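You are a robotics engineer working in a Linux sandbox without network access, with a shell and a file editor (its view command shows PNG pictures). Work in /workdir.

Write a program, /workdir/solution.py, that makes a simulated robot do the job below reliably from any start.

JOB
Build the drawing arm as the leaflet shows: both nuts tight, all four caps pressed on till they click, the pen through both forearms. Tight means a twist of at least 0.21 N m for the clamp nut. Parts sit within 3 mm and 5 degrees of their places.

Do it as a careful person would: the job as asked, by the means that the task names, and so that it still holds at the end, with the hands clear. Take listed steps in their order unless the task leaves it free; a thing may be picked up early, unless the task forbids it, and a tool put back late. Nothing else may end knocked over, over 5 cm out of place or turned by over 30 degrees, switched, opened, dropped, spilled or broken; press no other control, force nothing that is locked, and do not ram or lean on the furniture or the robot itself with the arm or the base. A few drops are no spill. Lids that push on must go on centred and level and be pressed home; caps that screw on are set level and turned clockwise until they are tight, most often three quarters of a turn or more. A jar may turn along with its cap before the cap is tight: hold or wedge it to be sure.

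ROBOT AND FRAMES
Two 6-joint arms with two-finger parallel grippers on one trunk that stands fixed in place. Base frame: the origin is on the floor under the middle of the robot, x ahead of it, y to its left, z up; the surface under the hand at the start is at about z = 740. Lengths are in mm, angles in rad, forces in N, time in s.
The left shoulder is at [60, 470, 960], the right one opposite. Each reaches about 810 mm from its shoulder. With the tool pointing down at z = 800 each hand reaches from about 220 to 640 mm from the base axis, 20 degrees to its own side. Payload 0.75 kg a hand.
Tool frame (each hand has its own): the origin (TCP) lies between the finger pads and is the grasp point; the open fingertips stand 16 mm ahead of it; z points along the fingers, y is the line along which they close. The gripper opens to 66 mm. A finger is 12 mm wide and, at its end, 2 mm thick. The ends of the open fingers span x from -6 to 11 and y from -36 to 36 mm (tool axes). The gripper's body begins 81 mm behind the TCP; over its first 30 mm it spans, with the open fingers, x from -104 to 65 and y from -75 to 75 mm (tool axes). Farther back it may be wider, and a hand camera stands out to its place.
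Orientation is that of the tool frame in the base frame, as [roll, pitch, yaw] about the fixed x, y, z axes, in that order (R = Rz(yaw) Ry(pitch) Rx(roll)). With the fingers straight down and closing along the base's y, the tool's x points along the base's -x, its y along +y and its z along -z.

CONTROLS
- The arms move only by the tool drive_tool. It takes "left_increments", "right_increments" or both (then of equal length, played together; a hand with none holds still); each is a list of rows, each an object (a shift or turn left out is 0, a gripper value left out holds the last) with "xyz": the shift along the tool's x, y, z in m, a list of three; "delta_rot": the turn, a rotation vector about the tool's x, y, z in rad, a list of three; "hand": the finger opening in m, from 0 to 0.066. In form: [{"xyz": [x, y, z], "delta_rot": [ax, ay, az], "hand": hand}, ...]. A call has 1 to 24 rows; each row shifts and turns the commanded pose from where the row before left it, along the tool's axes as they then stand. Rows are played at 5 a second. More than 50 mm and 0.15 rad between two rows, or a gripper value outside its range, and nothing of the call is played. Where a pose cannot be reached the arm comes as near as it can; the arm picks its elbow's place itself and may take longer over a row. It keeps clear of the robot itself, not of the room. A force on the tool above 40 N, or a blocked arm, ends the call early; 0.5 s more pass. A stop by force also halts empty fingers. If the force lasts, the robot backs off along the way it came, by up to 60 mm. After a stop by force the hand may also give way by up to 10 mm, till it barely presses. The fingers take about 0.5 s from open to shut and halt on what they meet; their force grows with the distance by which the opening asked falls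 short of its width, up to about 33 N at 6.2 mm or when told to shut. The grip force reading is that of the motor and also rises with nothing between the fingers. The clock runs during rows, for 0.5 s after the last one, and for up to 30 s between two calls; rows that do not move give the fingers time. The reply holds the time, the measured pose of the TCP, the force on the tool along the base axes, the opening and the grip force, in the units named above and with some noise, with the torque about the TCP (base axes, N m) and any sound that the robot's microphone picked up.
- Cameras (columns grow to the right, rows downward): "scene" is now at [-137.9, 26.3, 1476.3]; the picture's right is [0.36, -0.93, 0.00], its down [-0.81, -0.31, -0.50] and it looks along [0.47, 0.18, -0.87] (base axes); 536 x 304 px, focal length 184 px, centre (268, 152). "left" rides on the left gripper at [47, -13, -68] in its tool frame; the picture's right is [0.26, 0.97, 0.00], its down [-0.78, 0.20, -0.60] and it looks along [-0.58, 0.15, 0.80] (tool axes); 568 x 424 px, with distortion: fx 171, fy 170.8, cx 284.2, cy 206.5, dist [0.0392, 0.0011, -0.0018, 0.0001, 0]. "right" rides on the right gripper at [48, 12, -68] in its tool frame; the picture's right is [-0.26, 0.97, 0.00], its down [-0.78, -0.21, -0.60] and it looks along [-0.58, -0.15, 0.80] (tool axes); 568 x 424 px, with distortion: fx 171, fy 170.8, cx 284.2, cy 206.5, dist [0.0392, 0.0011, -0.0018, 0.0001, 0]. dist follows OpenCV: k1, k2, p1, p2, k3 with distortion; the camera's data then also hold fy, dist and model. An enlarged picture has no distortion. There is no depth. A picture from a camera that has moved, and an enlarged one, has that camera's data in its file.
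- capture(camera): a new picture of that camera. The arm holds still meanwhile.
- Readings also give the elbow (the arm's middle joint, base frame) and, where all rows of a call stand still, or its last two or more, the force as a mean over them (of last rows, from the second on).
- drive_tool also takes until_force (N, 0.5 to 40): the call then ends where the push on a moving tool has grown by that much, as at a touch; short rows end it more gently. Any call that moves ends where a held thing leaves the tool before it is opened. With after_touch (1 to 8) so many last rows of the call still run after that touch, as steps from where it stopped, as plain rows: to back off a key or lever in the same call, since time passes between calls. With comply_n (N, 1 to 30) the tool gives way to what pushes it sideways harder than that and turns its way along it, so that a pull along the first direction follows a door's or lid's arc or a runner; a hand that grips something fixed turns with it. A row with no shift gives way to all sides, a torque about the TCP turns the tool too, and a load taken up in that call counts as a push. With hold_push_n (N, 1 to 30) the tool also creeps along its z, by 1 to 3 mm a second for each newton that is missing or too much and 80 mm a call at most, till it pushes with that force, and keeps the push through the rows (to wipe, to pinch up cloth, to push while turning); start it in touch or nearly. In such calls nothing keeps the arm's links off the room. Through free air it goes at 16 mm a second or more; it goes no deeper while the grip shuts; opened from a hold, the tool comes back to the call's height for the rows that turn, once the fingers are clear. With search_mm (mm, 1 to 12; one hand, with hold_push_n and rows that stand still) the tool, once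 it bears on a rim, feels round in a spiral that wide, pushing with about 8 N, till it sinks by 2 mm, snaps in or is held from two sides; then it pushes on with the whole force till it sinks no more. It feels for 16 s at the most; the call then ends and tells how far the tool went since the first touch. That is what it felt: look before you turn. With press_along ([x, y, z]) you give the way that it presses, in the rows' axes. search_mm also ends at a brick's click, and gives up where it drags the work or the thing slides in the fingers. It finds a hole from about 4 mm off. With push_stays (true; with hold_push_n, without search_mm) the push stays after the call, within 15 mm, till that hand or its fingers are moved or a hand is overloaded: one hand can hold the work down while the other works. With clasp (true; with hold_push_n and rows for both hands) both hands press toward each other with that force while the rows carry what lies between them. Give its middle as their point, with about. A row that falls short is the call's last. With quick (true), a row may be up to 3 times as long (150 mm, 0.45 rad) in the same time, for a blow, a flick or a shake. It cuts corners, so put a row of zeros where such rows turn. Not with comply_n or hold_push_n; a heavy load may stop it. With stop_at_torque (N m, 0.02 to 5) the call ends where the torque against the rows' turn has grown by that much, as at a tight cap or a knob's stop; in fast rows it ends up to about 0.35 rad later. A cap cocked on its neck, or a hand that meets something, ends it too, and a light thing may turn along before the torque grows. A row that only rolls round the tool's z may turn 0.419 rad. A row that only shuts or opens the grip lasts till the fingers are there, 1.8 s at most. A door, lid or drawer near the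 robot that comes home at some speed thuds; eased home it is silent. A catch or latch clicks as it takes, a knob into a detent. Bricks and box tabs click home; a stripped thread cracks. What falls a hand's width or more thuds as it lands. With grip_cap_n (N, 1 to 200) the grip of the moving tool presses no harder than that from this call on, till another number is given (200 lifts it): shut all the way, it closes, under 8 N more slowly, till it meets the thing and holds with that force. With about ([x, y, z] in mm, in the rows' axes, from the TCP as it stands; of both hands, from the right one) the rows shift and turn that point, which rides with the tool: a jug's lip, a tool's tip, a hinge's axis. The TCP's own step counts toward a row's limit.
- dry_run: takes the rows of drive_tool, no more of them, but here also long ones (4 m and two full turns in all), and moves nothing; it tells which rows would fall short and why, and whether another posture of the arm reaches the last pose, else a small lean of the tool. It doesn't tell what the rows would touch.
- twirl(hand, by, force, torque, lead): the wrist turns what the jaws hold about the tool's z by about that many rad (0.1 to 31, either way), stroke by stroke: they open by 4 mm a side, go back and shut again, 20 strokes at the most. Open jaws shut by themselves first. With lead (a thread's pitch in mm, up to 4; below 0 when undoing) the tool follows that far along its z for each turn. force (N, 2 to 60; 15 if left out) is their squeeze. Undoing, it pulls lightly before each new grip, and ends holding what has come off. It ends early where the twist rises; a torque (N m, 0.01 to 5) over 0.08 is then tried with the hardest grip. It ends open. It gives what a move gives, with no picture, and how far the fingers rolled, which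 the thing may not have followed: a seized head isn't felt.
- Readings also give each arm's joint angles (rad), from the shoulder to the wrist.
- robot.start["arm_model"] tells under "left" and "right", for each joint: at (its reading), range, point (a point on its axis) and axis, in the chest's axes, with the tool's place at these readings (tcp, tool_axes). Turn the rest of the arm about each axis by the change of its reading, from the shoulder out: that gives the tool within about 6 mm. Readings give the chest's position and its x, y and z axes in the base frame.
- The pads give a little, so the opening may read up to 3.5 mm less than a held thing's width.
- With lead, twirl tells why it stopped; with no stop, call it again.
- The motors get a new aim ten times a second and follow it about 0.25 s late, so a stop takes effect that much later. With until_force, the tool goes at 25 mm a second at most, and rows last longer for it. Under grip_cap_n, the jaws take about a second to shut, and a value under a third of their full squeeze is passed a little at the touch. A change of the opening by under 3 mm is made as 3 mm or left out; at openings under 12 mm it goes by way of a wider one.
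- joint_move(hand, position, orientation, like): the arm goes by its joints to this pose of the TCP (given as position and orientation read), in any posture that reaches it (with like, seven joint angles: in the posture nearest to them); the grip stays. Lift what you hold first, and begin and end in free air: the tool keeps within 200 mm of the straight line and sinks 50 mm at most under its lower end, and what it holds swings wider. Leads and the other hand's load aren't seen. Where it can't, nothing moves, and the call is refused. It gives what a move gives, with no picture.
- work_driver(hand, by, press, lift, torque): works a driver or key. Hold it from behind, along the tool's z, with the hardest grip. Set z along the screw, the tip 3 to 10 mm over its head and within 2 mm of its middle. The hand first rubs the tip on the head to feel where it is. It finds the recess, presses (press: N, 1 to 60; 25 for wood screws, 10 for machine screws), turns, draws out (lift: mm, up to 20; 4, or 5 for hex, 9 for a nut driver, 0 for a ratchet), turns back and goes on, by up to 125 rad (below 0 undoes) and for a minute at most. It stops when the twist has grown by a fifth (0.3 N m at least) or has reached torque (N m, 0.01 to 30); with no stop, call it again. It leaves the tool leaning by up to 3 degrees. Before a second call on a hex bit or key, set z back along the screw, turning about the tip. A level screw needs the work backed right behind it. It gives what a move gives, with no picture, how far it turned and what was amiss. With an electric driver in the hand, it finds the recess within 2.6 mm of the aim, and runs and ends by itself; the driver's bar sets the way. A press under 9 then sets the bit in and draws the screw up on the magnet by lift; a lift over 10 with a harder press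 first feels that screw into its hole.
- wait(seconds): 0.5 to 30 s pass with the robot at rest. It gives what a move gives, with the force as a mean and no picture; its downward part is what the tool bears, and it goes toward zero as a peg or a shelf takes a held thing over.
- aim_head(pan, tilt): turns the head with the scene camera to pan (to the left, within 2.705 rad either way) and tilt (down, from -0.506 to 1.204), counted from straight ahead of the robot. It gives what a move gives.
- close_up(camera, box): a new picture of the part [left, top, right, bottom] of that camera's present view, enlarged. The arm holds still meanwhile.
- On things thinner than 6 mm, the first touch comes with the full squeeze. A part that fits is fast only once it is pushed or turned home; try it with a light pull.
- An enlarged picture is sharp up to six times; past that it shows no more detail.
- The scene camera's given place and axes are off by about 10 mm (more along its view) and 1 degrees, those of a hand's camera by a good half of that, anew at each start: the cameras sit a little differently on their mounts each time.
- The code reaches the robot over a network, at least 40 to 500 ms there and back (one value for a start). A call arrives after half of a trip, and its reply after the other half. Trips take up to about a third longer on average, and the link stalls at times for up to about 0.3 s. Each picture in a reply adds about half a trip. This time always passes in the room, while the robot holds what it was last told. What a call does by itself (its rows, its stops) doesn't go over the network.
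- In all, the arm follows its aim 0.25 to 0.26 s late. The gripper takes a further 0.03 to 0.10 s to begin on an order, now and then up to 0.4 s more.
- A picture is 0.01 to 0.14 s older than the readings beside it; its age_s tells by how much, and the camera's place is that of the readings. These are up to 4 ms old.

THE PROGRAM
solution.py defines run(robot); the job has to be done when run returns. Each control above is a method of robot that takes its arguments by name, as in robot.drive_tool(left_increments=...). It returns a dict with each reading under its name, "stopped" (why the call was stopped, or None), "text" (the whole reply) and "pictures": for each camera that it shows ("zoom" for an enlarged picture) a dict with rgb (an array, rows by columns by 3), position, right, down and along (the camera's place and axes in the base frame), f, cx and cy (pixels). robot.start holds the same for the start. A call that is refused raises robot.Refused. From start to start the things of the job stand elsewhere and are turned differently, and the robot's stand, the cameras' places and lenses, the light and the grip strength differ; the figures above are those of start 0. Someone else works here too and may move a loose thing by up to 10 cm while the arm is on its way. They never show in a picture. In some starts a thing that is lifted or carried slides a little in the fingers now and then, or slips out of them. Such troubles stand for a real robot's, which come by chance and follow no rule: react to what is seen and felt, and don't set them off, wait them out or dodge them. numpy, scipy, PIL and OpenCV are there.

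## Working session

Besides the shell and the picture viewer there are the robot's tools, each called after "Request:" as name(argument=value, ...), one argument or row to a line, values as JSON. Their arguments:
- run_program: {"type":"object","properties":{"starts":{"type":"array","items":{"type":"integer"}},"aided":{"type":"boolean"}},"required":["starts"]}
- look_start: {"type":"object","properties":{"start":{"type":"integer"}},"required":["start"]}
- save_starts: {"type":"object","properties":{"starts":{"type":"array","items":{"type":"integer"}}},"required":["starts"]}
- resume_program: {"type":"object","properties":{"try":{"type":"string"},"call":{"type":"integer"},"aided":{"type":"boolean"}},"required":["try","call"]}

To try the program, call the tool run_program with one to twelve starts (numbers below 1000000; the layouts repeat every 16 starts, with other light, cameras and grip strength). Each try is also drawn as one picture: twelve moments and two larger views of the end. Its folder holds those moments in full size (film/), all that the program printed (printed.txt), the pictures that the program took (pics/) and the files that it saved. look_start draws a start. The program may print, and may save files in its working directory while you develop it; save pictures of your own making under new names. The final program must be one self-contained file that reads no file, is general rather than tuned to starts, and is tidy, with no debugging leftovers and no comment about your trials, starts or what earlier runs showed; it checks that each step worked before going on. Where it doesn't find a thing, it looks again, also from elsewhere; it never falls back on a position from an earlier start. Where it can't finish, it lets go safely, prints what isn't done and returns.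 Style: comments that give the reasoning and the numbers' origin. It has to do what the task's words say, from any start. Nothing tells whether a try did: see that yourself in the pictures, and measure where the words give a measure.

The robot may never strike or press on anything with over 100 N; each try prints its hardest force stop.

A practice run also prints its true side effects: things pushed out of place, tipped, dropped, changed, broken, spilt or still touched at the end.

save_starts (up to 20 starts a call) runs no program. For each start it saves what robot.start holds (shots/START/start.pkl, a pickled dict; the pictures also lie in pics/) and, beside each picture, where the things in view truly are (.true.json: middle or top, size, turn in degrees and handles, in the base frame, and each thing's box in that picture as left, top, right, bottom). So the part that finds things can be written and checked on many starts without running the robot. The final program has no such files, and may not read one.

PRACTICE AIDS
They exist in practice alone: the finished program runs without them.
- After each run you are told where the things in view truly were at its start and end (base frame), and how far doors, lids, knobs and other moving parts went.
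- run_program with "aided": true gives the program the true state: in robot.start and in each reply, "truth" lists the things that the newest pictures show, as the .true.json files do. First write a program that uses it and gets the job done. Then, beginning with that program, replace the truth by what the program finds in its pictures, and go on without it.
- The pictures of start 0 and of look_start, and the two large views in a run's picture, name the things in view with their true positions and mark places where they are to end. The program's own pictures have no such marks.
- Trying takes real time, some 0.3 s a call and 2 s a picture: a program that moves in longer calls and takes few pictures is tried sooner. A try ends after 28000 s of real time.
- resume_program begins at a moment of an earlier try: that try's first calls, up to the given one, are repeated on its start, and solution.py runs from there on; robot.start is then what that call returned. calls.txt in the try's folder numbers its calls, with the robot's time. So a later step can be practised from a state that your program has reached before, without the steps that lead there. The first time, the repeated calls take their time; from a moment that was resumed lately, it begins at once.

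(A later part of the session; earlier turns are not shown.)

```bash
cd /workdir && cat src/c_kit.py src/d_arm.py
```

```text
# ----------------------------------------------------------------------------------------------
# The kit. Sizes were measured on close-ups of the parts. A part's frame has z up as it is built
# in, with the origin on its underside, on the axis of the hole that it is put on by.
# The base's frame has its origin under the plate's middle and x toward the studs.
# ----------------------------------------------------------------------------------------------

TABLE, MAT = 740.0, 750.0          # the table's top, and that of the mat which the kit lies on
STUD = np.array([67.0, 57.2])      # the left stud; the right side mirrors the left one
POCKET = np.array([52.7, 30.1])    # the left pocket's middle
SLATE_X = -76.2                    # the middle between the slate's guides
SHAFT_X = -10.0                    # a servo's shaft, from the servo's middle
UPPER, FORE = 65.0, 105.0          # from joint to joint on an upper arm and on a forearm


def base_shape():
    shape = Shape().box((-117.5, 117.5), (-100, 100), (2, 10), 0.8).box((90, 114), (-40, 40), (10, 22), 1.5)
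    for side in (1, -1):
        x, y = STUD * [1, side]
        shape.cylinder(x, y, 7, 10, 45.2).cylinder(x, y, 4, 45.2, 68.1).rim(x, y, 69, 3)
        pocket = shift(*POCKET * [1, side])
        shape.box((-23.4, 23.4), (-13.35, 13.35), (10, 22), 0.3, pocket, solid=False)
        for k in (1, -1):
            shape.line(*at(pocket, [(-20.4, k * 10.4, 22), (20.4, k * 10.4, 22)]), Z, -k * Y)
            shape.line(*at(pocket, [(k * 20.4, -10.4, 22), (k * 20.4, 10.4, 22)]), Z, -k * X)
            shape.join(Shape().box((-23.4, 23.4), (k * 10.4, k * 13.35), (10, 22), 0, pocket), edges=False)
            shape.join(Shape().box((k * 20.4, k * 23.4), (-13.35, 13.35), (10, 22), 0, pocket), edges=False)
            shape.box((SLATE_X + k * 28.8, SLATE_X + k * 33.8), (side * 30.2, side * 50), (10, 14), 0.3)
        shape.box((SLATE_X - 20, SLATE_X + 20), (side * 55.9, side * 60.9), (10, 14), 0.3)
    return shape


def servo_shape():
    shape = Shape(1).box((-20, 20), (-10, 10), (0, 36), 1).cylinder(SHAFT_X, 0, 7.5, 36, 38)
    shape.box((-3.7, 3.7), (-3.7, 3.7), (38, 51.2), 0, flat(SHAFT_X, 0, 0, np.pi / 4))
    shape.cylinder(SHAFT_X, 0, 2.8, 51.2, 59).rim(SHAFT_X, 0, 60, 1.8)
    for z, k in itertools.product((14.3, 25.3), (1, -1)):  # the purple band
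        shape.line((-19, k * 10, z), (19, k * 10, z), k * Y, k * Y).line((k * 20, -9, z), (k * 20, 9, z), k * X, k * X)
    return shape


def upper_arm_shape():
    shape = Shape(1).box((-9, 9), (-9, 9), (0, 14), 0.3).box((9, UPPER), (-9, 9), (0, 8), 0.6)
    shape.cylinder(UPPER, 0, 9, 0, 8, 0.5).cylinder(UPPER, 0, 4, 8, 34.8).rim(UPPER, 0, 36, 2.8)
    for k in range(4):
        a, b, inward = at(turn(Z * k * np.pi / 2), [(3.9, -3.9, 14), (3.9, 3.9, 14), -X])
        shape.line(a, b, Z, inward)
    return shape


def forearm_shape(foot):
    shape = Shape(1).box((5, FORE - 8), (-7, 7), (0, 10), 0.8)
    shape.cylinder(0, 0, 9, 0, 10, 0.4).cylinder(FORE, 0, 11, 0, 10, 0.4)
    shape.rim(0, 0, 10, 4.2, hole=True, rounding=0.3).rim(FORE, 0, 10, 6, hole=True, rounding=0.3)
    return shape.cylinder(82.4, 0, 2.4, -40, 0, 0.8) if foot else shape


def cap_shape(radius):
    shape = Shape(1).cylinder(0, 0, radius, 0, 10.8).rim(0, 0, 7.6, radius).rim(0, 0, 0, 3.5, -1, hole=True)
    shape.pieces[0] = np.vstack([shape.pieces[0], [0, 0, 13]])  # the dome's top
    return shape


def bush_shape(radius, hole, low, high, rounding):
    shape = Shape(1).cylinder(0, 0, radius, low, high, rounding)
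    return shape.rim(0, 0, high, hole, hole=True, rounding=rounding).rim(0, 0, low, hole, -1, True, rounding)


def bar_shape():
    shape = Shape(1).box((-70, 70), (-9, 9), (0, 8), 0.4)
    return shape.rim(STUD[1], 0, 8, 4.6, hole=True).rim(-STUD[1], 0, 8, 4.6, hole=True)


def pen_shape():
    shape = Shape(1).cylinder(0, 0, 5.5, 12, 105, 1.0)
    shape.pieces.append(np.zeros((1, 3)))  # the tip
    return shape


BASE = base_shape()
MAT_SHAPE = Shape(6).box((-182, 167), (-391, 425.5), (-10, 0))  # in the frame of the base as it first stands
LEAFLET = Shape().box((192, 400), (-230, 230), (0, 300)).corners  # in the same frame, with room to spare

# Paints: hue (degrees), saturation and value, each from and to, with the mat's colour scaled to MAT_COLOUR.
MAT_COLOUR = np.array([105.0, 125.0, 140.0])
TEAL, PURPLE, GREEN = (160, 198, 0.43, 1, 0.2, 9), (250, 295, 0.3, 1, 0.15, 9), (105, 155, 0.3, 1, 0.15, 9)
YELLOW, ORANGE, RED = (40, 62, 0.55, 1, 0.35, 9), (14, 33, 0.55, 1, 0.35, 9), (340, 372, 0.4, 1, 0.2, 9)
BLUE, BLACK, BRASS = (208, 235, 0.5, 1, 0.25, 9), (0, 360, 0, 0.3, 0, 0.43), (30, 62, 0.5, 1, 0.12, 9)
WHITE, GREY = (0, 360, 0, 0.16, 0.6, 9), (0, 360, 0, 0.14, 0.3, 9)

UPRIGHT, OVER = np.eye(4), turn(X * np.pi)
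SIDES = [turn(X * np.pi / 2), turn(-X * np.pi / 2)]
ENDS = [turn(Y * np.pi / 2), turn(-Y * np.pi / 2)]


class Kind:
    """What is known about one kind of part.

    rests: the ways it can lie. fold: how many turns about its z look alike (24 for round parts).
    grips: (middle of the pads, line of closing, width, cost). stand: (height it is kept at, the stand's shape).
    marks: (paint, points that show it) to find the part by, where that is not simply its one paint at its middle.
    """

    def __init__(self, name, count, shape, paints, rests, fold, grips, stand=None, marks=()):
        self.name, self.count, self.shape, self.paints = name, count, shape, paints
        self.rests, self.fold, self.grips, self.stand, self.marks = rests, fold, grips, stand, marks
        self.middle = (shape.corners.min(0) + shape.corners.max(0)) / 2
        self.radius = float(np.linalg.norm(shape.corners - self.middle, axis=1).max())
        self.alike = [turn(Z * 2 * np.pi * k / fold) for k in range(fold)]

    def lying(self, rest, x, y, level, yaw):
        """Its pose when it lies on a level with its middle at x, y."""
        pose = turn(Z * yaw) @ rest
        return frame([*([x, y] - at(pose, self.middle)[:2]), level - at(pose, self.shape.corners)[:, 2].min()]) @ pose


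def along(places, height, width, best):
    """Grips across a long part; the farther from the best place, the more a push turns it in the fingers."""
    return [((x, 0, height), Y, width, abs(x - best) / 60) for x in places]


FOREARM_GRIPS = along([22, 38, 54, 70], 5.5, 14, 0) + [((0, 0, 5.5), turn(Z * a)[:3, 1], 18, abs(a)) for a in (0, -0.2, 0.2, -0.4, 0.4)]


def sleepers(places, length):
    shape = Shape(3)
    for x in places:
        shape.box((x - 5, x + 5), (-length / 2, length / 2), (-8, -0.5))
    return 8.0, shape


SERVO = Kind('servo', 2, servo_shape(), [PURPLE, BLACK, BRASS], [UPRIGHT] + SIDES + ENDS, 1,
             along([8, 0], 27, 20, 4) + [((0, 0, 27), X, 40, 0.2), ((0, 0, 19), X, 40, 0.3), ((0, 0, 19), Y, 20, 0.3)],
             marks=[(BRASS, [(SHAFT_X, 0, z) for z in (43, 47, 51, 55)]),
                    (PURPLE, [(k * x, k * y, 20) for x, y in ((20, 0), (10, 10), (-10, 10)) for k in (1, -1)])])
SLATE = Kind('slate', 1, Shape().box((-55, 55), (-28, 28), (0, 6), 0.6), [WHITE], [UPRIGHT], 2,
             along([0, -12, 12], 5.5, 56, 0), sleepers((-35, 35), 68))
BAR = Kind('clamp bar', 1, bar_shape(), [GREY], [UPRIGHT], 2, along([0, -15, 15, -44, 44], 5.5, 18, 0), sleepers((-30, 30), 32))
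NUT = Kind('nut', 2, bush_shape(14, 4.4, 2, 14, 0), [PURPLE], [UPRIGHT, SIDES[0]], 24, [((0, 0, 6.5), Y, 28, 0)])
UPPER_ARM = Kind('upper arm', 2, upper_arm_shape(), [YELLOW], [UPRIGHT, turn(Y * 0.33) @ OVER] + SIDES, 1,
                 along([0], 7, 18, 0) + along([18, 32, 46], 5.5, 18, 0) + [((UPPER, 0, 25), X, 8, 1.5)])
SHAFT_CAP = Kind('shaft cap', 2, cap_shape(9), [GREEN], [UPRIGHT, OVER, SIDES[0]], 24, [((0, 0, 6.5), Y, 18, 0)])
RING = Kind('ring', 2, bush_shape(9, 4.2, 0, 10, 0.4), [WHITE], [UPRIGHT, SIDES[0]], 24, [((0, 0, 5.5), Y, 18, 0)])
FOOTED = Kind('footed forearm', 1, forearm_shape(True), [BLUE], [UPRIGHT, OVER] + SIDES, 1,
              FOREARM_GRIPS + [((82.4, 0, -22), X, 4.8, 1.5)],
              (40.0, Shape(3).cylinder(0, 0, 8, -40, -0.5).cylinder(0, 0, 3.5, -0.5, 10)))
PLAIN = Kind('plain forearm', 1, forearm_shape(False), [ORANGE], [UPRIGHT], 1,
             FOREARM_GRIPS, sleepers((23, 83), 32))
ELBOW_CAP = Kind('elbow cap', 2, cap_shape(7.5), [RED], [UPRIGHT, OVER, SIDES[0]], 24, [((0, 0, 6.5), Y, 15, 0)])
PEN = Kind('pen', 1, pen_shape(), [GREEN], [UPRIGHT, SIDES[0]], 24, [((0, 0, 88), Y, 11, 0), ((0, 0, 76), Y, 11, 0.3)],
           (0.0, Shape(3).box((-17, 17), (-17, 17), (0, 36))), [(GREEN, [(0, 0, z) for z in (45, 70, 95)])])
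KINDS = [SERVO, SLATE, BAR, NUT, UPPER_ARM, SHAFT_CAP, RING, FOOTED, PLAIN, ELBOW_CAP, PEN]


@functools.lru_cache(None)
def fingers_shape(opening):
    """Both fingers in the tool's frame: a wedge at the tip, and a thicker root behind it."""
    shape = Shape(2)
    for side in (1, -1):
        def section(z, x0, x1, thickness):
            inner, outer = side * (opening / 2 + 0.2), side * (opening / 2 + 0.2 + thickness)
            return [(x0, inner, z), (x1, inner, z), (x1, outer, z), (x0, outer, z)]
        shape.taper(section(16, -1.6, 8.2, 2.5), section(-35, -11.3, 21.2, 13.7))
        shape.taper(section(-35, -11.3, 27, 15), section(-55, -16, 31, 20))
        shape.taper(section(-55, -16, 31, 20), section(-81, -20, 22, 20))
    return shape


# The gripper's body within the bounds that the robot's description gives: the fingers' rail, the
# bracket on the -x side, and the hand's camera on its stalk.
PALM_BOXES = [((-25, 25), (-79, 79), (-115, -81)), ((-104, -25), (-26, 26), (-150, -83)),
              ((25, 64), (-26, 26), (-95, -58)), ((-45, 45), (-45, 45), (-230, -115))]
PALM = functools.reduce(lambda shape, box: shape.box(*box), PALM_BOXES, Shape(5))
PALM_POINTS = np.array([point for box in PALM_BOXES
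                        for point in itertools.product(*(np.linspace(a, b, int((b - a) / 14) + 2) for a, b in box))
                        if any(value in ends for value, ends in zip(point, box))])
PAD = np.array([3.4, 0, 12])  # the point of the pads that a part is gripped at
# ----------------------------------------------------------------------------------------------
# The arms.
# ----------------------------------------------------------------------------------------------

DOWN = frame(axes=np.diag([-1.0, 1.0, -1.0]))  # fingers down, closing along y, camera on the robot's side
STRETCH = 585.0  # most from shoulder to wrist; fully stretched (606) friction reads as a 40 N load
TURNING = [0, 1, 3, 4, 5, 6]  # the third of the seven listed joints is a dummy


class Trouble(Exception):
    """A step did not work out."""


class Chain:
    """An arm's six joints (waist, shoulder, elbow, roll, pitch, twist), from the robot's arm model."""

    def __init__(self, model, chest):
        self.home = np.array(model['at'])[TURNING]
        self.range = np.array(model['range'])[TURNING]
        self.points = at(chest, np.array(model['point'])[TURNING])
        self.axes = unit(np.array(model['axis'])[TURNING] @ chest[:3, :3].T)
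        self.tool = chest @ frame(model['tcp'], Rotation.from_matrix(np.array(model['tool_axes']).T).as_matrix())
        self.shoulder, elbow, wrist = self.points[[1, 2, 4]]
        self.upper, self.lower = elbow - self.shoulder, wrist - elbow
        self.wrist_in_tool = at(inv(self.tool), wrist)

    def forward(self, angles):
        """The tool's pose, and how its place and turn (base axes) change with each joint."""
        pose, points, axes = np.eye(4), [], []
        for point, axis, angle in zip(self.points, self.axes, angles - self.home):
            points.append(at(pose, point))
            axes.append(pose[:3, :3] @ axis)
            spin = turn(axis * angle)[:3, :3]
            pose = pose @ frame(point - spin @ point, spin)
        pose = pose @ self.tool
        return pose, np.hstack([np.cross(axes, pose[:3, 3] - points), axes]).T

    def stretch(self, pose):
        return norm(at(pose, self.wrist_in_tool) - self.shoulder)

    def inverse(self, pose):
        """The joint angles for a pose. The model's axes meet only nearly; a second pass takes out what that leaves."""
        angles = self.rough_inverse(pose)
        return angles + wrap(angles - self.rough_inverse(self.forward(angles)[0]))

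    def rough_inverse(self, pose):
        """Closed form, with the elbow up and the wrist bent the way it is at the start."""
        axes, change = self.axes, np.zeros(6)
        way = at(pose, self.wrist_in_tool) - self.shoulder
        change[0] = angle_about(axes[0], self.upper + self.lower, way)
        spin = turn(axes[0] * change[0])[:3, :3]
        a, b = norm(self.upper), norm(self.lower)
        bend = angle_about(axes[2], self.upper, self.lower)
        change[2] = math.copysign(math.acos(np.clip((way @ way - a * a - b * b) / (2 * a * b), -1, 1)), bend) - bend
        elbow = turn(axes[2] * change[2])[:3, :3]
        change[1] = angle_about(axes[1], self.upper + elbow @ self.lower, way @ spin)
        rest = (spin @ turn(axes[1] * change[1])[:3, :3] @ elbow).T @ pose[:3, :3]
        change[3] = angle_about(axes[3], self.tool[:3, 2], rest[:, 2])
        rest = turn(-axes[3] * change[3])[:3, :3] @ rest
        change[4] = angle_about(axes[4], self.tool[:3, 2], rest[:, 2])
        rest = turn(-axes[4] * change[4])[:3, :3] @ rest
        change[5] = angle_about(axes[5], self.tool[:3, 0], rest[:, 0])
        return wrap(self.home + change)


class Link:
    """The robot, and its newest reply."""

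    def __init__(self, robot):
        self.robot, self.reply = robot, robot.start

    def call(self, name, **arguments):
        reply = getattr(self.robot, name)(**arguments)
        self.reply = {**self.reply, **reply}
        return reply


class Arm:
    """One arm, steered in true poses: it allows for its readings' errors and for its joints' friction."""

    # Joint stiffness (N mm / rad), from how far each joint lags its aim when the tool presses.
    STIFFNESS = np.array([80, 260, 240, 25, 100, 15]) * 1e3
    USUAL_LAG = np.array([[-3, -3, 0, -2, -3, -3], [3, 36, 12, 2, 3, 3]]) * 1e-3

    def __init__(self, link, side):
        self.link, self.side, self.sign = link, side, 1 if side == 'left' else -1
        start = link.robot.start
        self.chain = Chain(start['arm_model'][side], frame(start['chest position'], np.array(start['chest axes']).T))
        self.lens = start['pictures'][side]
        self.given_mount = inv(self.read()) @ camera_pose(self.lens)
        # What the calibration finds: where the arm's foot and camera sit, and each joint's zero.
        self.foot, self.mount, self.zero = np.eye(4), self.given_mount, np.zeros(6)
        # Friction: where each joint comes to rest, less its aim, after turning up and after turning down.
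        self.lag = self.USUAL_LAG.copy()
        self.aim = self.read()
        self.gain = 1.0  # for the camera's colours
        self.load = None  # (part, its pose in the tool's frame) while the hand holds something
        self.gripped = None  # the opening on that part

    def read(self):
        reply = self.link.reply
        return frame(reply[self.side + '_position'], Rotation.from_euler('xyz', reply[self.side + '_orientation']).as_matrix())

    @property
    def angles(self):
        return self.chain.inverse(self.read())

    @property
    def opening(self):
        return self.link.reply[self.side + '_opening']

    @property
    def pose(self):
        return self.pose_at(self.angles)

    @property
    def offset(self):
        """How far the shoulder truly is from where the robot believes it."""
        return at(self.foot, self.chain.shoulder) - self.chain.shoulder

    def pose_at(self, angles):
        return self.foot @ self.chain.forward(angles + self.zero)[0]

    def angles_for(self, pose):
        return self.chain.inverse(inv(self.foot) @ pose) - self.zero

    def strain(self, pose):
        """How near a pose is to the arm's limits: 0 at ease, 1 at a limit, more beyond."""
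        pose = frame(-self.offset) @ pose
        stretch = (self.chain.stretch(pose) - STRETCH) / 60 + 1
        if stretch > 1:
            return stretch
        angles = self.chain.rough_inverse(pose)
        room = np.minimum(angles - self.chain.range[:, 0], self.chain.range[:, 1] - angles).min()
        # A straight wrist, or a forearm rolled far over, makes small moves of the tool large ones of the joints.
        return max(0.0, stretch, 1.25 - room / 0.4, 2 - angles[4] / 0.35, abs(angles[3]) / 0.6 - 1.5)

    def play(self, aims, opening=None, **options):
        """Sends aims (as read) to the robot, one a row, with more rows between them where they lie far apart."""
        rows, last = [], self.aim
        for aim in aims:
            way = gap(last, aim)
            count = int(max(norm(way[:3]) / 48, norm(way[3:]) / 0.145)) + 1
            for pose in [moved(last, way * (k + 1) / count) for k in range(count)]:
                step = twist(inv(last) @ pose)
                rows.append({'xyz': (step[:3] / 1000).tolist(), 'delta_rot': step[3:].tolist()})
                last = pose
        if opening is not None:
            rows[0]['hand'] = float(np.clip(opening, 0, 66)) / 1000
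        self.send(rows, last, **options)

    def send(self, rows, last, **options):
        for first in range(0, len(rows), 24):
            reply = self.link.call('drive_tool', **{self.side + '_increments': rows[first:first + 24]}, **options)
            if reply['stopped']:
                self.sync(self.angles)
                raise Trouble(f'the {self.side} arm was stopped: {reply["stopped"]}')
        self.aim = last
        if self.gripped and abs(self.opening - self.gripped) > 1.5:
            raise Trouble(f'the {self.load[0].kind.name} has slipped')

    def follow(self, path, rest=1, learn=0.0, **options):
        """Runs through joint angles, aiming each joint past its goal by as much as its friction holds it back."""
        aims, last, sense = [], self.angles, np.zeros(6)
        for angles in path:
            sense = np.where(np.abs(angles - last) > 4e-4, np.sign(angles - last), sense)
            last = np.where(np.abs(angles - last) > 4e-4, angles, last)
            # The shoulder's friction grows with the weight's lever; its lag is kept for a lever of 500 mm.
            scale = np.array([1, np.clip(abs(self.chain.forward(angles)[1][2, 1]) / 500, 0.6, 1.15), 1, 1, 1, 1])
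            aims.append(self.chain.forward(angles - scale * (self.lag.mean(0) + sense * (self.lag[0] - self.lag[1]) / 2))[0])
        self.play(aims + aims[-1:] * rest, **options)
        if learn:
            # Near full reach a hair's breadth at the tool is a large turn of the elbow; that teaches nothing.
            lever = self.chain.forward(path[-1])[1] * np.repeat([1, 400], 3)[:, None]
            miss = np.linalg.solve(lever.T @ lever + 40 ** 2 * np.eye(6), lever.T @ lever @ (self.angles - path[-1]))
            self.lag += learn * np.clip(miss / scale, -0.012, 0.012) * [sense > 0, sense < 0]
            self.lag = np.clip(self.lag, self.USUAL_LAG - 0.025, self.USUAL_LAG + 0.025)

    def nudge(self, changes, rest=0, **options):
        """Changes the joints' present aims, which keeps whatever allowance for friction they already hold."""
        aim = self.chain.inverse(self.aim)
        aims = [self.chain.forward(aim + change)[0] for change in changes]
        self.play(aims + aims[-1:] * rest, **options)

    def sink(self, start, depth, step=2.0, **options):
        """Goes on straight down after settling at start."""
        first = self.angles_for(start)
        self.nudge([angles - first for angles in self.line(start, shift(z=-depth) @ start, step)], **options)

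    def winding(self, force, point):
        """How far the joints' aims must lead for a point of the tool to push down with a force."""
        pose, jacobian = self.chain.forward(self.angles)
        return jacobian.T @ np.r_[-force * Z, cross(pose[:3, :3] @ point, -force * Z)] / self.STIFFNESS

    def line(self, a, b, step):
        way = gap(a, b)
        count = int(max(norm(way[:3]), norm(way[3:]) * 250) / step) + 1
        return [self.angles_for(moved(a, way * (k + 1) / count)) for k in range(count)]

    def glide(self, pose, step=12.0, **options):
        """A straight move, at so many mm a row."""
        self.follow(self.line(self.pose, pose, step), **options)

    def drop_in(self, pose, learn):
        """Comes down onto a pose so that every joint arrives turning the way that a further descent turns it."""
        angles = self.angles_for(pose)
        back = self.angles_for(shift(z=6) @ pose) - angles
        back = np.where(back < -2e-3, -1, 1) * np.maximum(np.abs(back), [0.005, 0.008, 0.008, 0.008, 0.008, 0.008])
        self.follow([angles + share * back for share in (1.3, 1.3, 1, 0.6, 0.25, 0)], learn=learn)

    def settle(self, pose, tolerance, point=PAD):
        """Drops in until a point of the tool is that near its goal sideways; the arm's scatter is about 0.5 mm."""
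        for count, learn in enumerate((0.7, 0.6, 0.5, 0.4, 0.4, 0.4, 0.4, 0.4)):
            self.drop_in(pose, learn)
            miss = at(pose, point) - at(self.pose, point)
            if max(norm(miss[:2]), abs(miss[2]) / 3, 40 * norm(gap(self.pose, pose)[3:])) < tolerance * (1 + 0.12 * count):
                break
            if count >= 2 and miss[2] < -5:
                raise Trouble(f'something is under the {self.side} hand')
        say('settled', count + 1, miss)
        return miss

    def grip(self, opening, **options):
        """Moves the fingers alone."""
        self.gripped = None
        self.play([self.aim] * 3, opening, **options)

    def roll(self, angle, step=0.41, rest=1):
        """Turns the last joint alone; more than zero is clockwise as seen from behind the hand."""
        count = int(abs(angle) / step) + 1
        self.send([{'delta_rot': [0, 0, angle / count]}] * count + [{}] * rest, self.aim @ turn(Z * angle))

    def feel(self, force, width):
        """Lets the robot feel round for a hole while it pushes straight down. Its aim is unknown after that."""
        reply = self.link.call('drive_tool', **{self.side + '_increments': [{}] * 2}, hold_push_n=force, search_mm=width,
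                               press_along=(-self.aim[2, :3]).tolist())
        say('felt', reply['stopped'], heard(reply))
        self.sync(self.angles)

    def arc(self, first, last):
        """A way by the joints, at a brisk pace."""
        count = int((np.abs(last - first) / [0.07, 0.07, 0.09, 0.14, 0.14, 0.14]).max()) + 1
        return [first + (last - first) * (k + 1) / count for k in range(count)]

    def swing_to(self, angles, **options):
        self.follow(self.arc(self.angles, angles), **options)

    def raised(self, pose, height):
        """A pose taken up to a height, and drawn in toward the shoulder as far as that needs."""
        pose = shift(z=max(height - pose[2, 3], 0)) @ pose
        inward = unit((self.chain.shoulder - at(pose, self.chain.wrist_in_tool)) * [1, 1, 0])
        while self.chain.stretch(frame(-self.offset) @ pose) > STRETCH + 3:
            pose = frame(2 * inward) @ pose
        return pose

    def sync(self, angles):
        """Goes to joint angles by an absolute order, after which the robot's aim is known exactly."""
        self.aim = self.chain.forward(angles)[0]
        self.link.call('joint_move', hand=self.side, position=self.aim[:3, 3].tolist(),
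                       orientation=Rotation.from_matrix(self.aim[:3, :3]).as_euler('xyz').tolist(),
                       like=np.insert(angles, 2, 0).tolist())

    def look(self, points, margin=0.0):
        """An enlarged picture from the hand's camera that takes in these points, with its true pose."""
        box = zoom_box(self.lens, at(inv(self.pose @ self.mount), points), margin)
        view = View(self.link.call('close_up', camera=self.side, box=box)['pictures']['zoom'], self.gain)
        view.angles = self.chain.inverse(view.pose @ inv(self.given_mount))
        tool = self.pose_at(view.angles)
        view.pose, view.tool = tool @ self.mount, tool
        # Round a part the opening reads about 1.2 mm short.
        view.blockers = [(fingers_shape(round(self.opening + (1.2 if self.load else 0))), tool, 0.0)]
        return view


def zoom_box(lens, points, margin):
    """The part of a camera's picture that holds these points (camera frame) with a margin (mm) round them."""
    size = np.array(lens['rgb'].shape[1::-1])
    depth = np.maximum(points[:, 2:], 20)
    ray = points[:, :2] / depth
    pixel = ray * (1 + lens.get('dist', [0])[0] * (ray ** 2).sum(1, keepdims=True)) * lens['f'] + [lens['cx'], lens['cy']]
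    low = (pixel - margin * lens['f'] / depth).min(0).clip(0, size)
    high = (pixel + margin * lens['f'] / depth).max(0).clip(0, size)
    half = size * np.clip(((high - low) / size).max(), 1 / 6, 1) / 2  # past six times a picture gains nothing
    middle = np.clip((low + high) / 2, half, size - half)
    return [int(v) for v in np.r_[middle - half, middle + half]]
```

```bash
cd /workdir && cat src/e_calibrate.py src/f_world.py src/g_plan.py
```

```text
# ----------------------------------------------------------------------------------------------
# Calibration. The readings are some degrees off, but nearly all of that is a fixed error in each
# joint's zero, in the arm's foot and in the camera's mount. The base serves as the target.
# ----------------------------------------------------------------------------------------------

def sight_base(view, guess, doubt):
    """The base's pose in one picture, whose camera may be off by doubt (1: some 30 mm and 4 degrees)."""
    shape, eye = BASE, view.pose[:3, 3]
    tries = []
    for roll, scale in itertools.product((0, -0.05, 0.05), repeat=2):
        pose = view.pose @ turn(Z * roll * doubt) @ inv(view.pose) @ guess
        tries.append(slide(view, shape, frame((pose[:3, 3] - eye) * scale * doubt) @ pose, 50 * doubt, level=False))
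    pose = max(tries, key=lambda found: found[0])[1]
    return fit([(view, shape, np.eye(4), ())], pose, (30, 30, 30, 0.1, 0.1, 0.1), (16, 12, 8, 4, 3))


def calibration_poses(arm, base, count):
    """Views of the base from high enough to be safe, as unlike one another in the joints as can be."""
    random, found = np.random.default_rng(0), []
    for _ in range(6000):
        place = base[:3, 3] + random.uniform([-260, -150, 150], [60, 330, 240]) * [1, arm.sign, 1]
        lean = turn(Z * random.uniform(-np.pi, np.pi))[:3, 0] * random.uniform(0, 0.75)
        pose = frame(place) @ turn(lean) @ turn(Z * random.uniform(-np.pi, np.pi)) @ DOWN
        x, y, z = at(inv(pose @ arm.mount) @ base, [30, 0, 10])
        # The upper part of a hand's picture is free of fingers.
        if abs(x) < 0.6 * z and -0.75 * z < y < -0.15 * z and z < 400 and place[0] > 250 and arm.strain(pose) < 0.9:
            found.append(arm.angles_for(pose))
    found = np.array(found)
    spread = found / found.std(0)
    chosen = [0]
    while len(chosen) < count:
        chosen.append(int(np.linalg.norm(spread[:, None] - spread[chosen], axis=2).min(1).argmax()))
    return sorted(found[chosen], key=lambda angles: angles[5])


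def solve_calibration(arms, sightings, guess):
    """Fits the arms' errors and the base's place to (arm, joint angles, base as seen by the camera, information)."""
    # The errors to be expected, from the robot's description: foot, camera mount, joint zeros.
    usual = np.r_[3, 3, 3, 0.01, 0.01, 0.005, 6, 6, 8, 0.01, 0.01, 0.01, [0.03] * 6]
    floor = np.diag(np.square([0.2, 0.2, 0.2, 0.001, 0.001, 0.001]))  # what this error model leaves unexplained
    weights = [np.linalg.cholesky(inv(inv(information) + floor)).T for *_, information in sightings]

    def apply(x):
        for arm, errors in zip(arms, x[3:].reshape(len(arms), -1) * usual):
            arm.foot = frame(arm.chain.shoulder) @ untwist(errors[:6]) @ frame(-arm.chain.shoulder)
            arm.mount, arm.zero = arm.given_mount @ untwist(errors[6:12]), errors[12:]
        return flat(guess[0, 3] + 30 * x[0], guess[1, 3] + 30 * x[1], MAT, yaw_of(guess) + 0.1 * x[2])

    def misses(x):
        back = inv(apply(x))
        return np.concatenate([x] + [weight @ twist(back @ arm.pose_at(angles) @ arm.mount @ seen)
                                     for (arm, angles, seen, _), weight in zip(sightings, weights)])

    start = least_squares(misses, np.zeros(3 + 18 * len(arms)), max_nfev=8).x
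    result = least_squares(misses, start, loss='soft_l1', f_scale=2.0, max_nfev=15)
    return apply(result.x), np.linalg.norm(result.fun[len(start):].reshape(-1, 6), axis=1)
# ----------------------------------------------------------------------------------------------
# The world: where everything is believed to be, and how parts are found in pictures.
# ----------------------------------------------------------------------------------------------

class Part:
    def __init__(self, kind, pose):
        self.kind, self.shape, self.pose = kind, kind.shape, pose
        self.seated = False

    @property
    def middle(self):
        return at(self.pose, self.kind.middle)


class World:
    def __init__(self, base):
        self.base, self.mat = base, base
        self.parts, self.stands = [], []
        self.refuted = []  # (kind, place) where a closer look found no such part

    def loose(self):
        return [part for part in self.parts if not part.seated]

    def move_base(self, pose):
        for part in self.parts:
            if part.seated:
                part.pose = pose @ inv(self.base) @ part.pose
        self.base = pose

    def level(self, points, margin=0.0):
        """The height of the table, the mat or the base's plate under each point."""
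        x, y, _ = at(inv(self.mat), points).T
        (x0, y0, _), (x1, y1, _) = MAT_SHAPE.corners.min(0) - margin, MAT_SHAPE.corners.max(0) + margin
        on_plate = (np.abs(at(inv(self.base), points)[..., :2]) < np.array([117.5, 100]) + margin).all(-1)
        return np.where(on_plate, MAT + 10, np.where((x > x0) & (x < x1) & (y > y0) & (y < y1), MAT, TABLE))

    def in_bounds(self, point):
        """Whether a point is on the table and before the leaflet, whose drawings have the parts' colours."""
        x, y, _ = at(inv(self.mat), point)
        return -265 < x < 188 and -640 < y < 560

    def solids(self, *without):
        return ([(BASE, self.base)] + self.stands
                + [(part.shape, part.pose) for part in self.parts if part not in without])

    def blockers(self, point, *without):
        """What may hide things near a point."""
        return [(shape, pose, -0.3) for shape, pose in self.solids(*without)
                if np.linalg.norm(at(pose, shape.corners)[:, :2] - point[:2], axis=1).min() < 120]


def mat_gain(view, base):
    """What brings this camera's colours to the standard ones, from the mat on both sides of the base."""
    pixel = view.project(at(base, [(x, k * y, 0) for x in range(-150, 151, 15) for y in (112, 125) for k in (1, -1)]))
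    pixel = pixel[view.inside(pixel)]
    return MAT_COLOUR / view.sample(pixel[None])[0]


def likeness(view, kind, pose, blockers):
    """How well a pose explains a picture, up to 1: edges where they should be, and the paint inside them only."""
    _, pixel, normal, outline = edge_samples(view, kind.shape, pose, blockers)
    if outline.sum() < 10:
        return 0.0
    scale = view.f / at(inv(view.pose) @ pose, kind.middle)[2]
    place, strength = edge_candidates(view, pixel, normal, 4)
    edges = ((strength > 0.05) & (np.abs(place) < max(1.0, 0.3 * scale))).any(1).mean()
    mask = view.painted(*kind.paints).astype(np.float32)
    inner, outer = (view.sample((pixel + k * max(2.0, scale) * normal)[None, outline], mask).mean() for k in (-1, 1))
    score = 0.6 * edges + 0.25 * inner + 0.15 * (1 - outer)
    for paint, points in kind.marks:
        points, eye = np.array(points, float), view.pose[:3, 3]
        shown = ~kind.shape.hides(points, at(inv(pose), eye), -6) & view.inside(view.project(at(pose, points)))
        for other, other_pose, margin in [*view.blockers, *blockers]:
            shown &= ~other.hides(at(inv(other_pose) @ pose, points), at(inv(other_pose), eye), margin)
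        if shown.any():
            share = view.sample(view.project(at(pose, points[None, shown])), view.painted(paint).astype(np.float32)).mean()
            score -= max(0.2 - share, 0)
    return float(score)


def refine(views, kind, pose, blockers, lift=1.0, lean=0.01, reaches=(8, 4, 3)):
    """Fits a part that rests; lift (mm) and lean (rad) are the doubts of its height and its tilt."""
    pivot = frame(at(pose, kind.middle))
    offset = inv(pivot) @ pose
    pivot, _, _ = fit([(view, kind.shape, offset, blockers) for view in views], pivot, (8, 8, lift, lean, lean, 0.2), reaches)
    return pivot @ offset


def patches(view, world, kind):
    """The patches of a kind's paint that could be one of its parts by their size: (pixel, point of the part there)."""
    found = []
    for paint, points in kind.marks or [(kind.paints[0], [kind.middle])]:
        point, masks = np.mean(points, 0), [view.painted(paint)]
        middle = view.on_level(view.size / 2, MAT)
        scale = view.f / np.clip(at(inv(view.pose), middle)[2], 100, 900)  # px a mm, roughly
        if paint in (WHITE, GREY):
            # The table is nearly white too: keep what is brighter than its surroundings.
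            value = view.hsv[..., 2]
            masks.append(masks[0] & (value > 1.08 * cv2.blur(value, (int(2.6 * kind.radius * scale),) * 2)))
        least = 15 if len(kind.marks) > 1 else 3 * kind.radius  # mm2
        for mask in masks:
            mask = cv2.morphologyEx(mask, cv2.MORPH_OPEN, np.ones((max(3, int(1.5 * scale) | 1),) * 2))
            _, _, stats, pixels = cv2.connectedComponentsWithStats(mask)
            for (_, _, width, height, area), pixel in zip(stats[1:], pixels[1:]):
                if (area > least * scale ** 2 and max(width, height) < 3.2 * kind.radius * scale
                        and world.in_bounds(view.on_level(pixel, MAT + max(point[2], 5)))
                        and all(norm(pixel - other) > 4 * scale for other, _ in found)):
                    found.append((pixel, point))
    return found


def guesses(view, world, kind, pixel, point, first):
    """Every way that a part may lie with that point behind a pixel. At first the long parts are on their stands."""
    poses = []
    for rest in kind.rests[:1] if first and kind.stand else kind.rests:
        upright = abs(rest[2, 2]) > 0.99
        height = at(kind.lying(rest, 0, 0, 0, 0), point)[2]
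        levels = {float(world.level(view.on_level(pixel, level + height))) for level in (TABLE, MAT, MAT + 10)}
        if kind.stand and rest is UPRIGHT:
            on_stand = MAT + kind.stand[0] + kind.shape.corners[:, 2].min()
            levels = {on_stand} if first else levels | {on_stand}
        for level, yaw in itertools.product(levels, np.arange(0, 2 * np.pi / (kind.fold if upright else 1), np.pi / 12)):
            pose = kind.lying(rest, 0, 0, level, yaw)
            poses.append(frame(view.on_level(pixel, level + height) - at(pose, point)) @ pose)
    # A part that lies over the mat's edge leans down toward the table.
    spot, compass = view.on_level(pixel, MAT + 10), np.array([X, Y, -X, -Y]) @ world.mat[:3, :3].T
    slope = np.minimum(world.level(spot + kind.radius * compass), MAT) @ compass
    if norm(slope) > 1 and not (first and kind.stand):
        lean = turn(0.28 * cross(unit(slope), Z))
        poses += [frame(at(pose, point)) @ lean @ frame(-at(pose, point)) @ pose for pose in poses]
    return poses


def recognise(view, world, kind, poses, without=(), lift=1.0):
    """The best of some guesses at a part's pose, fitted to a picture: (likeness, pose)."""
    blockers = world.blockers(at(poses[0], kind.middle), *without)
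    slid = sorted((slide(view, kind.shape, pose, 5 + 0.3 * kind.radius, blockers) for pose in poses), key=lambda s: -s[0])
    found, tried = [], []
    for _, pose in slid:
        # The best two guesses for each way of lying are worth a fit.
        if sum(norm(pose[2, :3] - other) < 0.1 for other in tried) < 2:
            tried.append(pose[2, :3])
            pose = refine([view], kind, pose, blockers, lift)
            found.append((likeness(view, kind, pose, blockers), pose))
    score, pose = max(found, key=lambda f: f[0])
    if 0.5 < score < 0.8 or score > 0.5 and np.ptp(world.level(at(pose, kind.shape.corners), 4)) > 0:
        # Over an edge, or on something else, it may lean by any angle.
        pose = refine([view], kind, pose, blockers, max(lift, 3), 0.2, (12, 8, 4, 3))
        found.append((likeness(view, kind, pose, blockers) - 0.02, pose))
    return max(found, key=lambda f: f[0])


def find_parts(view, world, first):
    """The loose parts in a picture of the whole mat, as many of each kind as are still to be built in."""
    taken, parts = [part for part in world.parts if part.seated], []

    def claimed(pixel):
        return any(cv2.pointPolygonTest(cv2.convexHull(view.project(at(part.pose, part.shape.corners)).astype(np.float32)),
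                                        tuple(pixel), True) > -2 for part in taken + parts)

    # The kinds with a plain paint of their own come first, so that their patches need not be tried for the others.
    for kind in (UPPER_ARM, FOOTED, PLAIN, ELBOW_CAP, SHAFT_CAP, PEN, NUT, SLATE, BAR, SERVO, RING):
        wanted = kind.count - sum(part.kind is kind for part in taken)
        found = [recognise(view, world, kind, guesses(view, world, kind, pixel, point, first), world.loose())
                 for pixel, point in patches(view, world, kind) if wanted and not claimed(pixel)]
        for score, pose in sorted(found, key=lambda f: -f[0]):
            part = Part(kind, pose)
            if (wanted and score > (0.7 if kind in (NUT, SHAFT_CAP) else 0.55) and not claimed(view.project(part.middle))
                    and all(other is not kind or norm(place - part.middle) > 8 for other, place in world.refuted)):
                parts.append(part)
                wanted -= 1
    return parts
# ----------------------------------------------------------------------------------------------
# Planning. The hand comes straight down on everything, so a map of heights tells where it fits.
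# ----------------------------------------------------------------------------------------------

MOST_LEAN = rad(53)  # of the hand from the vertical


class Terrain:
    """The height of what stands on the table, in cells of 1 mm."""

    CORNER = np.array([100.0, -800.0])

    def __init__(self, world, *without):
        self.heights, self.grown = np.full((1500, 760), TABLE, np.float32), {}
        pieces = [at(pose, piece) for shape, pose in [(MAT_SHAPE, world.mat)] + world.solids(*without)
                  for piece in shape.pieces]
        pieces.append(at(world.mat, LEAFLET))
        for piece in sorted(pieces, key=lambda piece: piece[:, 2].max()):
            outline = cv2.convexHull(np.round((piece[:, :2] - self.CORNER) * 8).astype(np.int32))
            cv2.fillConvexPoly(self.heights, outline, float(piece[:, 2].max()), shift=3)

    def under(self, points, margin):
        """The greatest height within a margin of each point."""
        if margin not in self.grown:
            self.grown[margin] = cv2.dilate(self.heights, cv2.getStructuringElement(cv2.MORPH_ELLIPSE, (2 * margin + 1,) * 2))
        u, v = np.clip(np.round(points[:, :2] - self.CORNER).astype(int), 0, [759, 1499]).T
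        return self.grown[margin][v, u]

    def room(self, points, margin):
        return float((points[:, 2] - self.under(points, margin)).min())

    def opening_for(self, tool, width):
        """The widest useful opening with which the hand fits round something here, or None."""
        if self.room(at(tool, PALM_POINTS), 7) > 4 and self.room(at(tool, finger_points(round(width))), 1) > 0.9:
            for spare in (16, 11, 7):
                opening = min(round(width + spare), 66)
                if self.room(at(tool, finger_points(opening)), 2) > 0.9:
                    return opening
        return None


@functools.lru_cache(None)
def finger_points(opening):
    return fingers_shape(opening).edges[:, :3]


Grasp = collections.namedtuple('Grasp', 'tool middle width cost')  # tool and middle in the part's frame
Stance = collections.namedtuple('Stance', 'cost tool opening pose')  # the hand's pose, and the part's with it
Move = collections.namedtuple('Move', 'cost arm grasp take put final', defaults=[True])  # final: to the part's seat


@functools.lru_cache(None)
def grasps_of(kind):
    """Every way to hold a part: at each of its grips, from all round the line of closing, more or less deep."""
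    found, points = [], kind.shape.edges[:, :3]
    for (middle, line, width, cost), angle, back in itertools.product(kind.grips, np.arange(72) * np.pi / 36, (0, 1.6, 3.2)):
        approach = turn(line * angle)[:3, :3] @ -Z
        for closing in (line, -line):
            axes = np.array([cross(closing, approach), closing, approach]).T
            # A nut is held on the axis that the hand turns about, and as upright as can be.
            tool = frame(middle - axes @ (PAD * [kind is not NUT, 1, 1] + [0, 0, back]), axes)
            local = at(inv(tool), points)
            if not fingers_shape(round(width + 1.4)).holds(local, 0) and not PALM.holds(local, 4):
                found.append(Grasp(tool, np.array(middle, float), width, cost + 0.12 * back + 6 * (kind is NUT) * abs(wrap(angle))))
    return found


def stance_cost(arm, tool):
    """How awkward a pose of the hand is, or infinity where it is out of reach."""
    lean = math.acos(min(-tool[2, 2], 1))
    if lean > MOST_LEAN or abs(tool[2, 1]) > 0.3:
        return np.inf
    strain = arm.strain(tool)
    # The camera measures best across its line of sight, so that line should be steep.
    slant = math.acos(-unit(tool[:3, :3] @ (PAD - arm.mount[:3, 3]))[2])
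    return 0.7 * strain ** 2 + 0.7 * lean ** 2 + max(slant - 0.5, 0) ** 2 + 2 * abs(tool[2, 1]) if strain < 1 else np.inf


def options(arm, grasp, poses):
    costs = ((stance_cost(arm, pose @ grasp.tool), pose) for pose in poses)
    return sorted((option for option in costs if option[0] < np.inf), key=lambda option: option[0])


def best_stance(terrain, grasp, choices):
    """The cheapest of the options at which the hand fits; room to open wide is worth something."""
    best = None
    for cost, pose in choices:
        if best and cost >= best.cost:
            break
        opening = terrain.opening_for(pose @ grasp.tool, grasp.width)
        if opening:
            cost += 0.04 * (min(grasp.width + 16, 66) - opening)
            if not best or cost < best.cost:
                best = Stance(cost, pose @ grasp.tool, opening, pose)
    return best


def plan_move(arms, terrain, kind, starts, goals):
    """The cheapest way for one hand to carry a part from one of these poses to one of those, or None."""
    starts, goals = ([pose @ alike for pose in poses for alike in kind.alike] for poses in (starts, goals))
    ups = [np.unique(np.round([pose[2, :3] for pose in poses], 2), axis=0) for poses in (starts, goals)]
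    candidates = []
    for grasp in grasps_of(kind):
        if all((-up @ grasp.tool[:3, 2]).max() > math.cos(MOST_LEAN) for up in ups):
            for arm in arms:
                takes = options(arm, grasp, starts)
                puts = takes and options(arm, grasp, goals)
                if puts:
                    candidates.append((grasp.cost + takes[0][0] + puts[0][0], arm, grasp, takes, puts))
    best = None
    for least, arm, grasp, takes, puts in sorted(candidates, key=lambda candidate: candidate[0]):
        if best and least >= best.cost:
            break
        take = best_stance(terrain, grasp, takes)
        put = take and best_stance(terrain, grasp, puts)
        if put and (not best or grasp.cost + take.cost + put.cost < best.cost):
            best = Move(grasp.cost + take.cost + put.cost, arm, grasp, take, put)
    return best


def plan_carry(arms, terrain, part, goals):
    """A move for a part as it lies. At the arm's full reach a long part is taken askew; it rolls square in the grip."""
    move = plan_move(arms, terrain, part.kind, [part.pose], goals)
    if move is None and part.kind.fold < 24:
        axis = frame([0, 0, part.kind.grips[0][0][2]])
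        rolled = [part.pose @ axis @ turn(X * roll) @ inv(axis) for roll in (-0.22, -0.16, -0.1, 0.1, 0.16, 0.22)]
        move = plan_move(arms, terrain, part.kind, rolled, goals)
    return move


def free_spots(arms, world, terrain, part, keep_out):
    """A few level places with room for a part and the fingers, the handiest for both arms first."""
    grid = np.array([(x, y, 0.0) for x in range(250, 600, 15) for y in range(-400, 401, 15)])
    grid[:, 2] = world.level(grid)
    reach = int(part.kind.radius) + 16
    rim = [world.level(grid + reach * turn(Z * k * np.pi / 4)[:3, 0]) == grid[:, 2] for k in range(8)]
    grid = grid[np.all(rim, 0) & (grid[:, 2] >= MAT) & (terrain.under(grid, reach) < grid[:, 2] + 5) & ~keep_out(grid, reach)]
    far = np.max([np.linalg.norm(grid - arm.chain.shoulder, axis=1) for arm in arms], 0)
    spots = []
    for spot in grid[np.argsort(far + 0.3 * np.linalg.norm(grid - part.middle, axis=1))]:
        if all(norm(spot - other) > 70 for other in spots):
            spots.append(spot)
    return spots[:6]


def nowhere(points, margin):
    return np.zeros(len(points), bool)


def plan_stopover(arms, world, part, seats, keep_out=nowhere):
    """A move that puts a part down more upright, or where a hand can take it on to its seat: (cost of both, move)."""
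    kind, terrain, best = part.kind, Terrain(world, part), (np.inf, None)
    spots = free_spots(arms, world, terrain, part, keep_out)
    # One grip turns a part by a quarter turn at most, so one that is upside down goes onto its side first.
    for rest in [UPRIGHT] if tilt_of(part.pose) < 2.2 else [rest for rest in kind.rests if abs(rest[2, 2]) < 0.1]:
        for count, spot in enumerate(spots):
            if count >= 2 and best[1]:
                break
            yaws = np.arange(0, 2 * np.pi / (kind.fold if rest is UPRIGHT else 1), np.pi / 6)
            for pose in [kind.lying(rest, *spot, yaw) for yaw in yaws]:
                onward = plan_move(arms, terrain, kind, [pose], seats) if rest is UPRIGHT and seats else None
                cost = onward.cost if onward else 6.0
                move = plan_carry(arms, terrain, part, [pose]) if cost < best[0] else None
                if move and cost + move.cost < best[0]:
                    best = cost + move.cost, move
    return best
```

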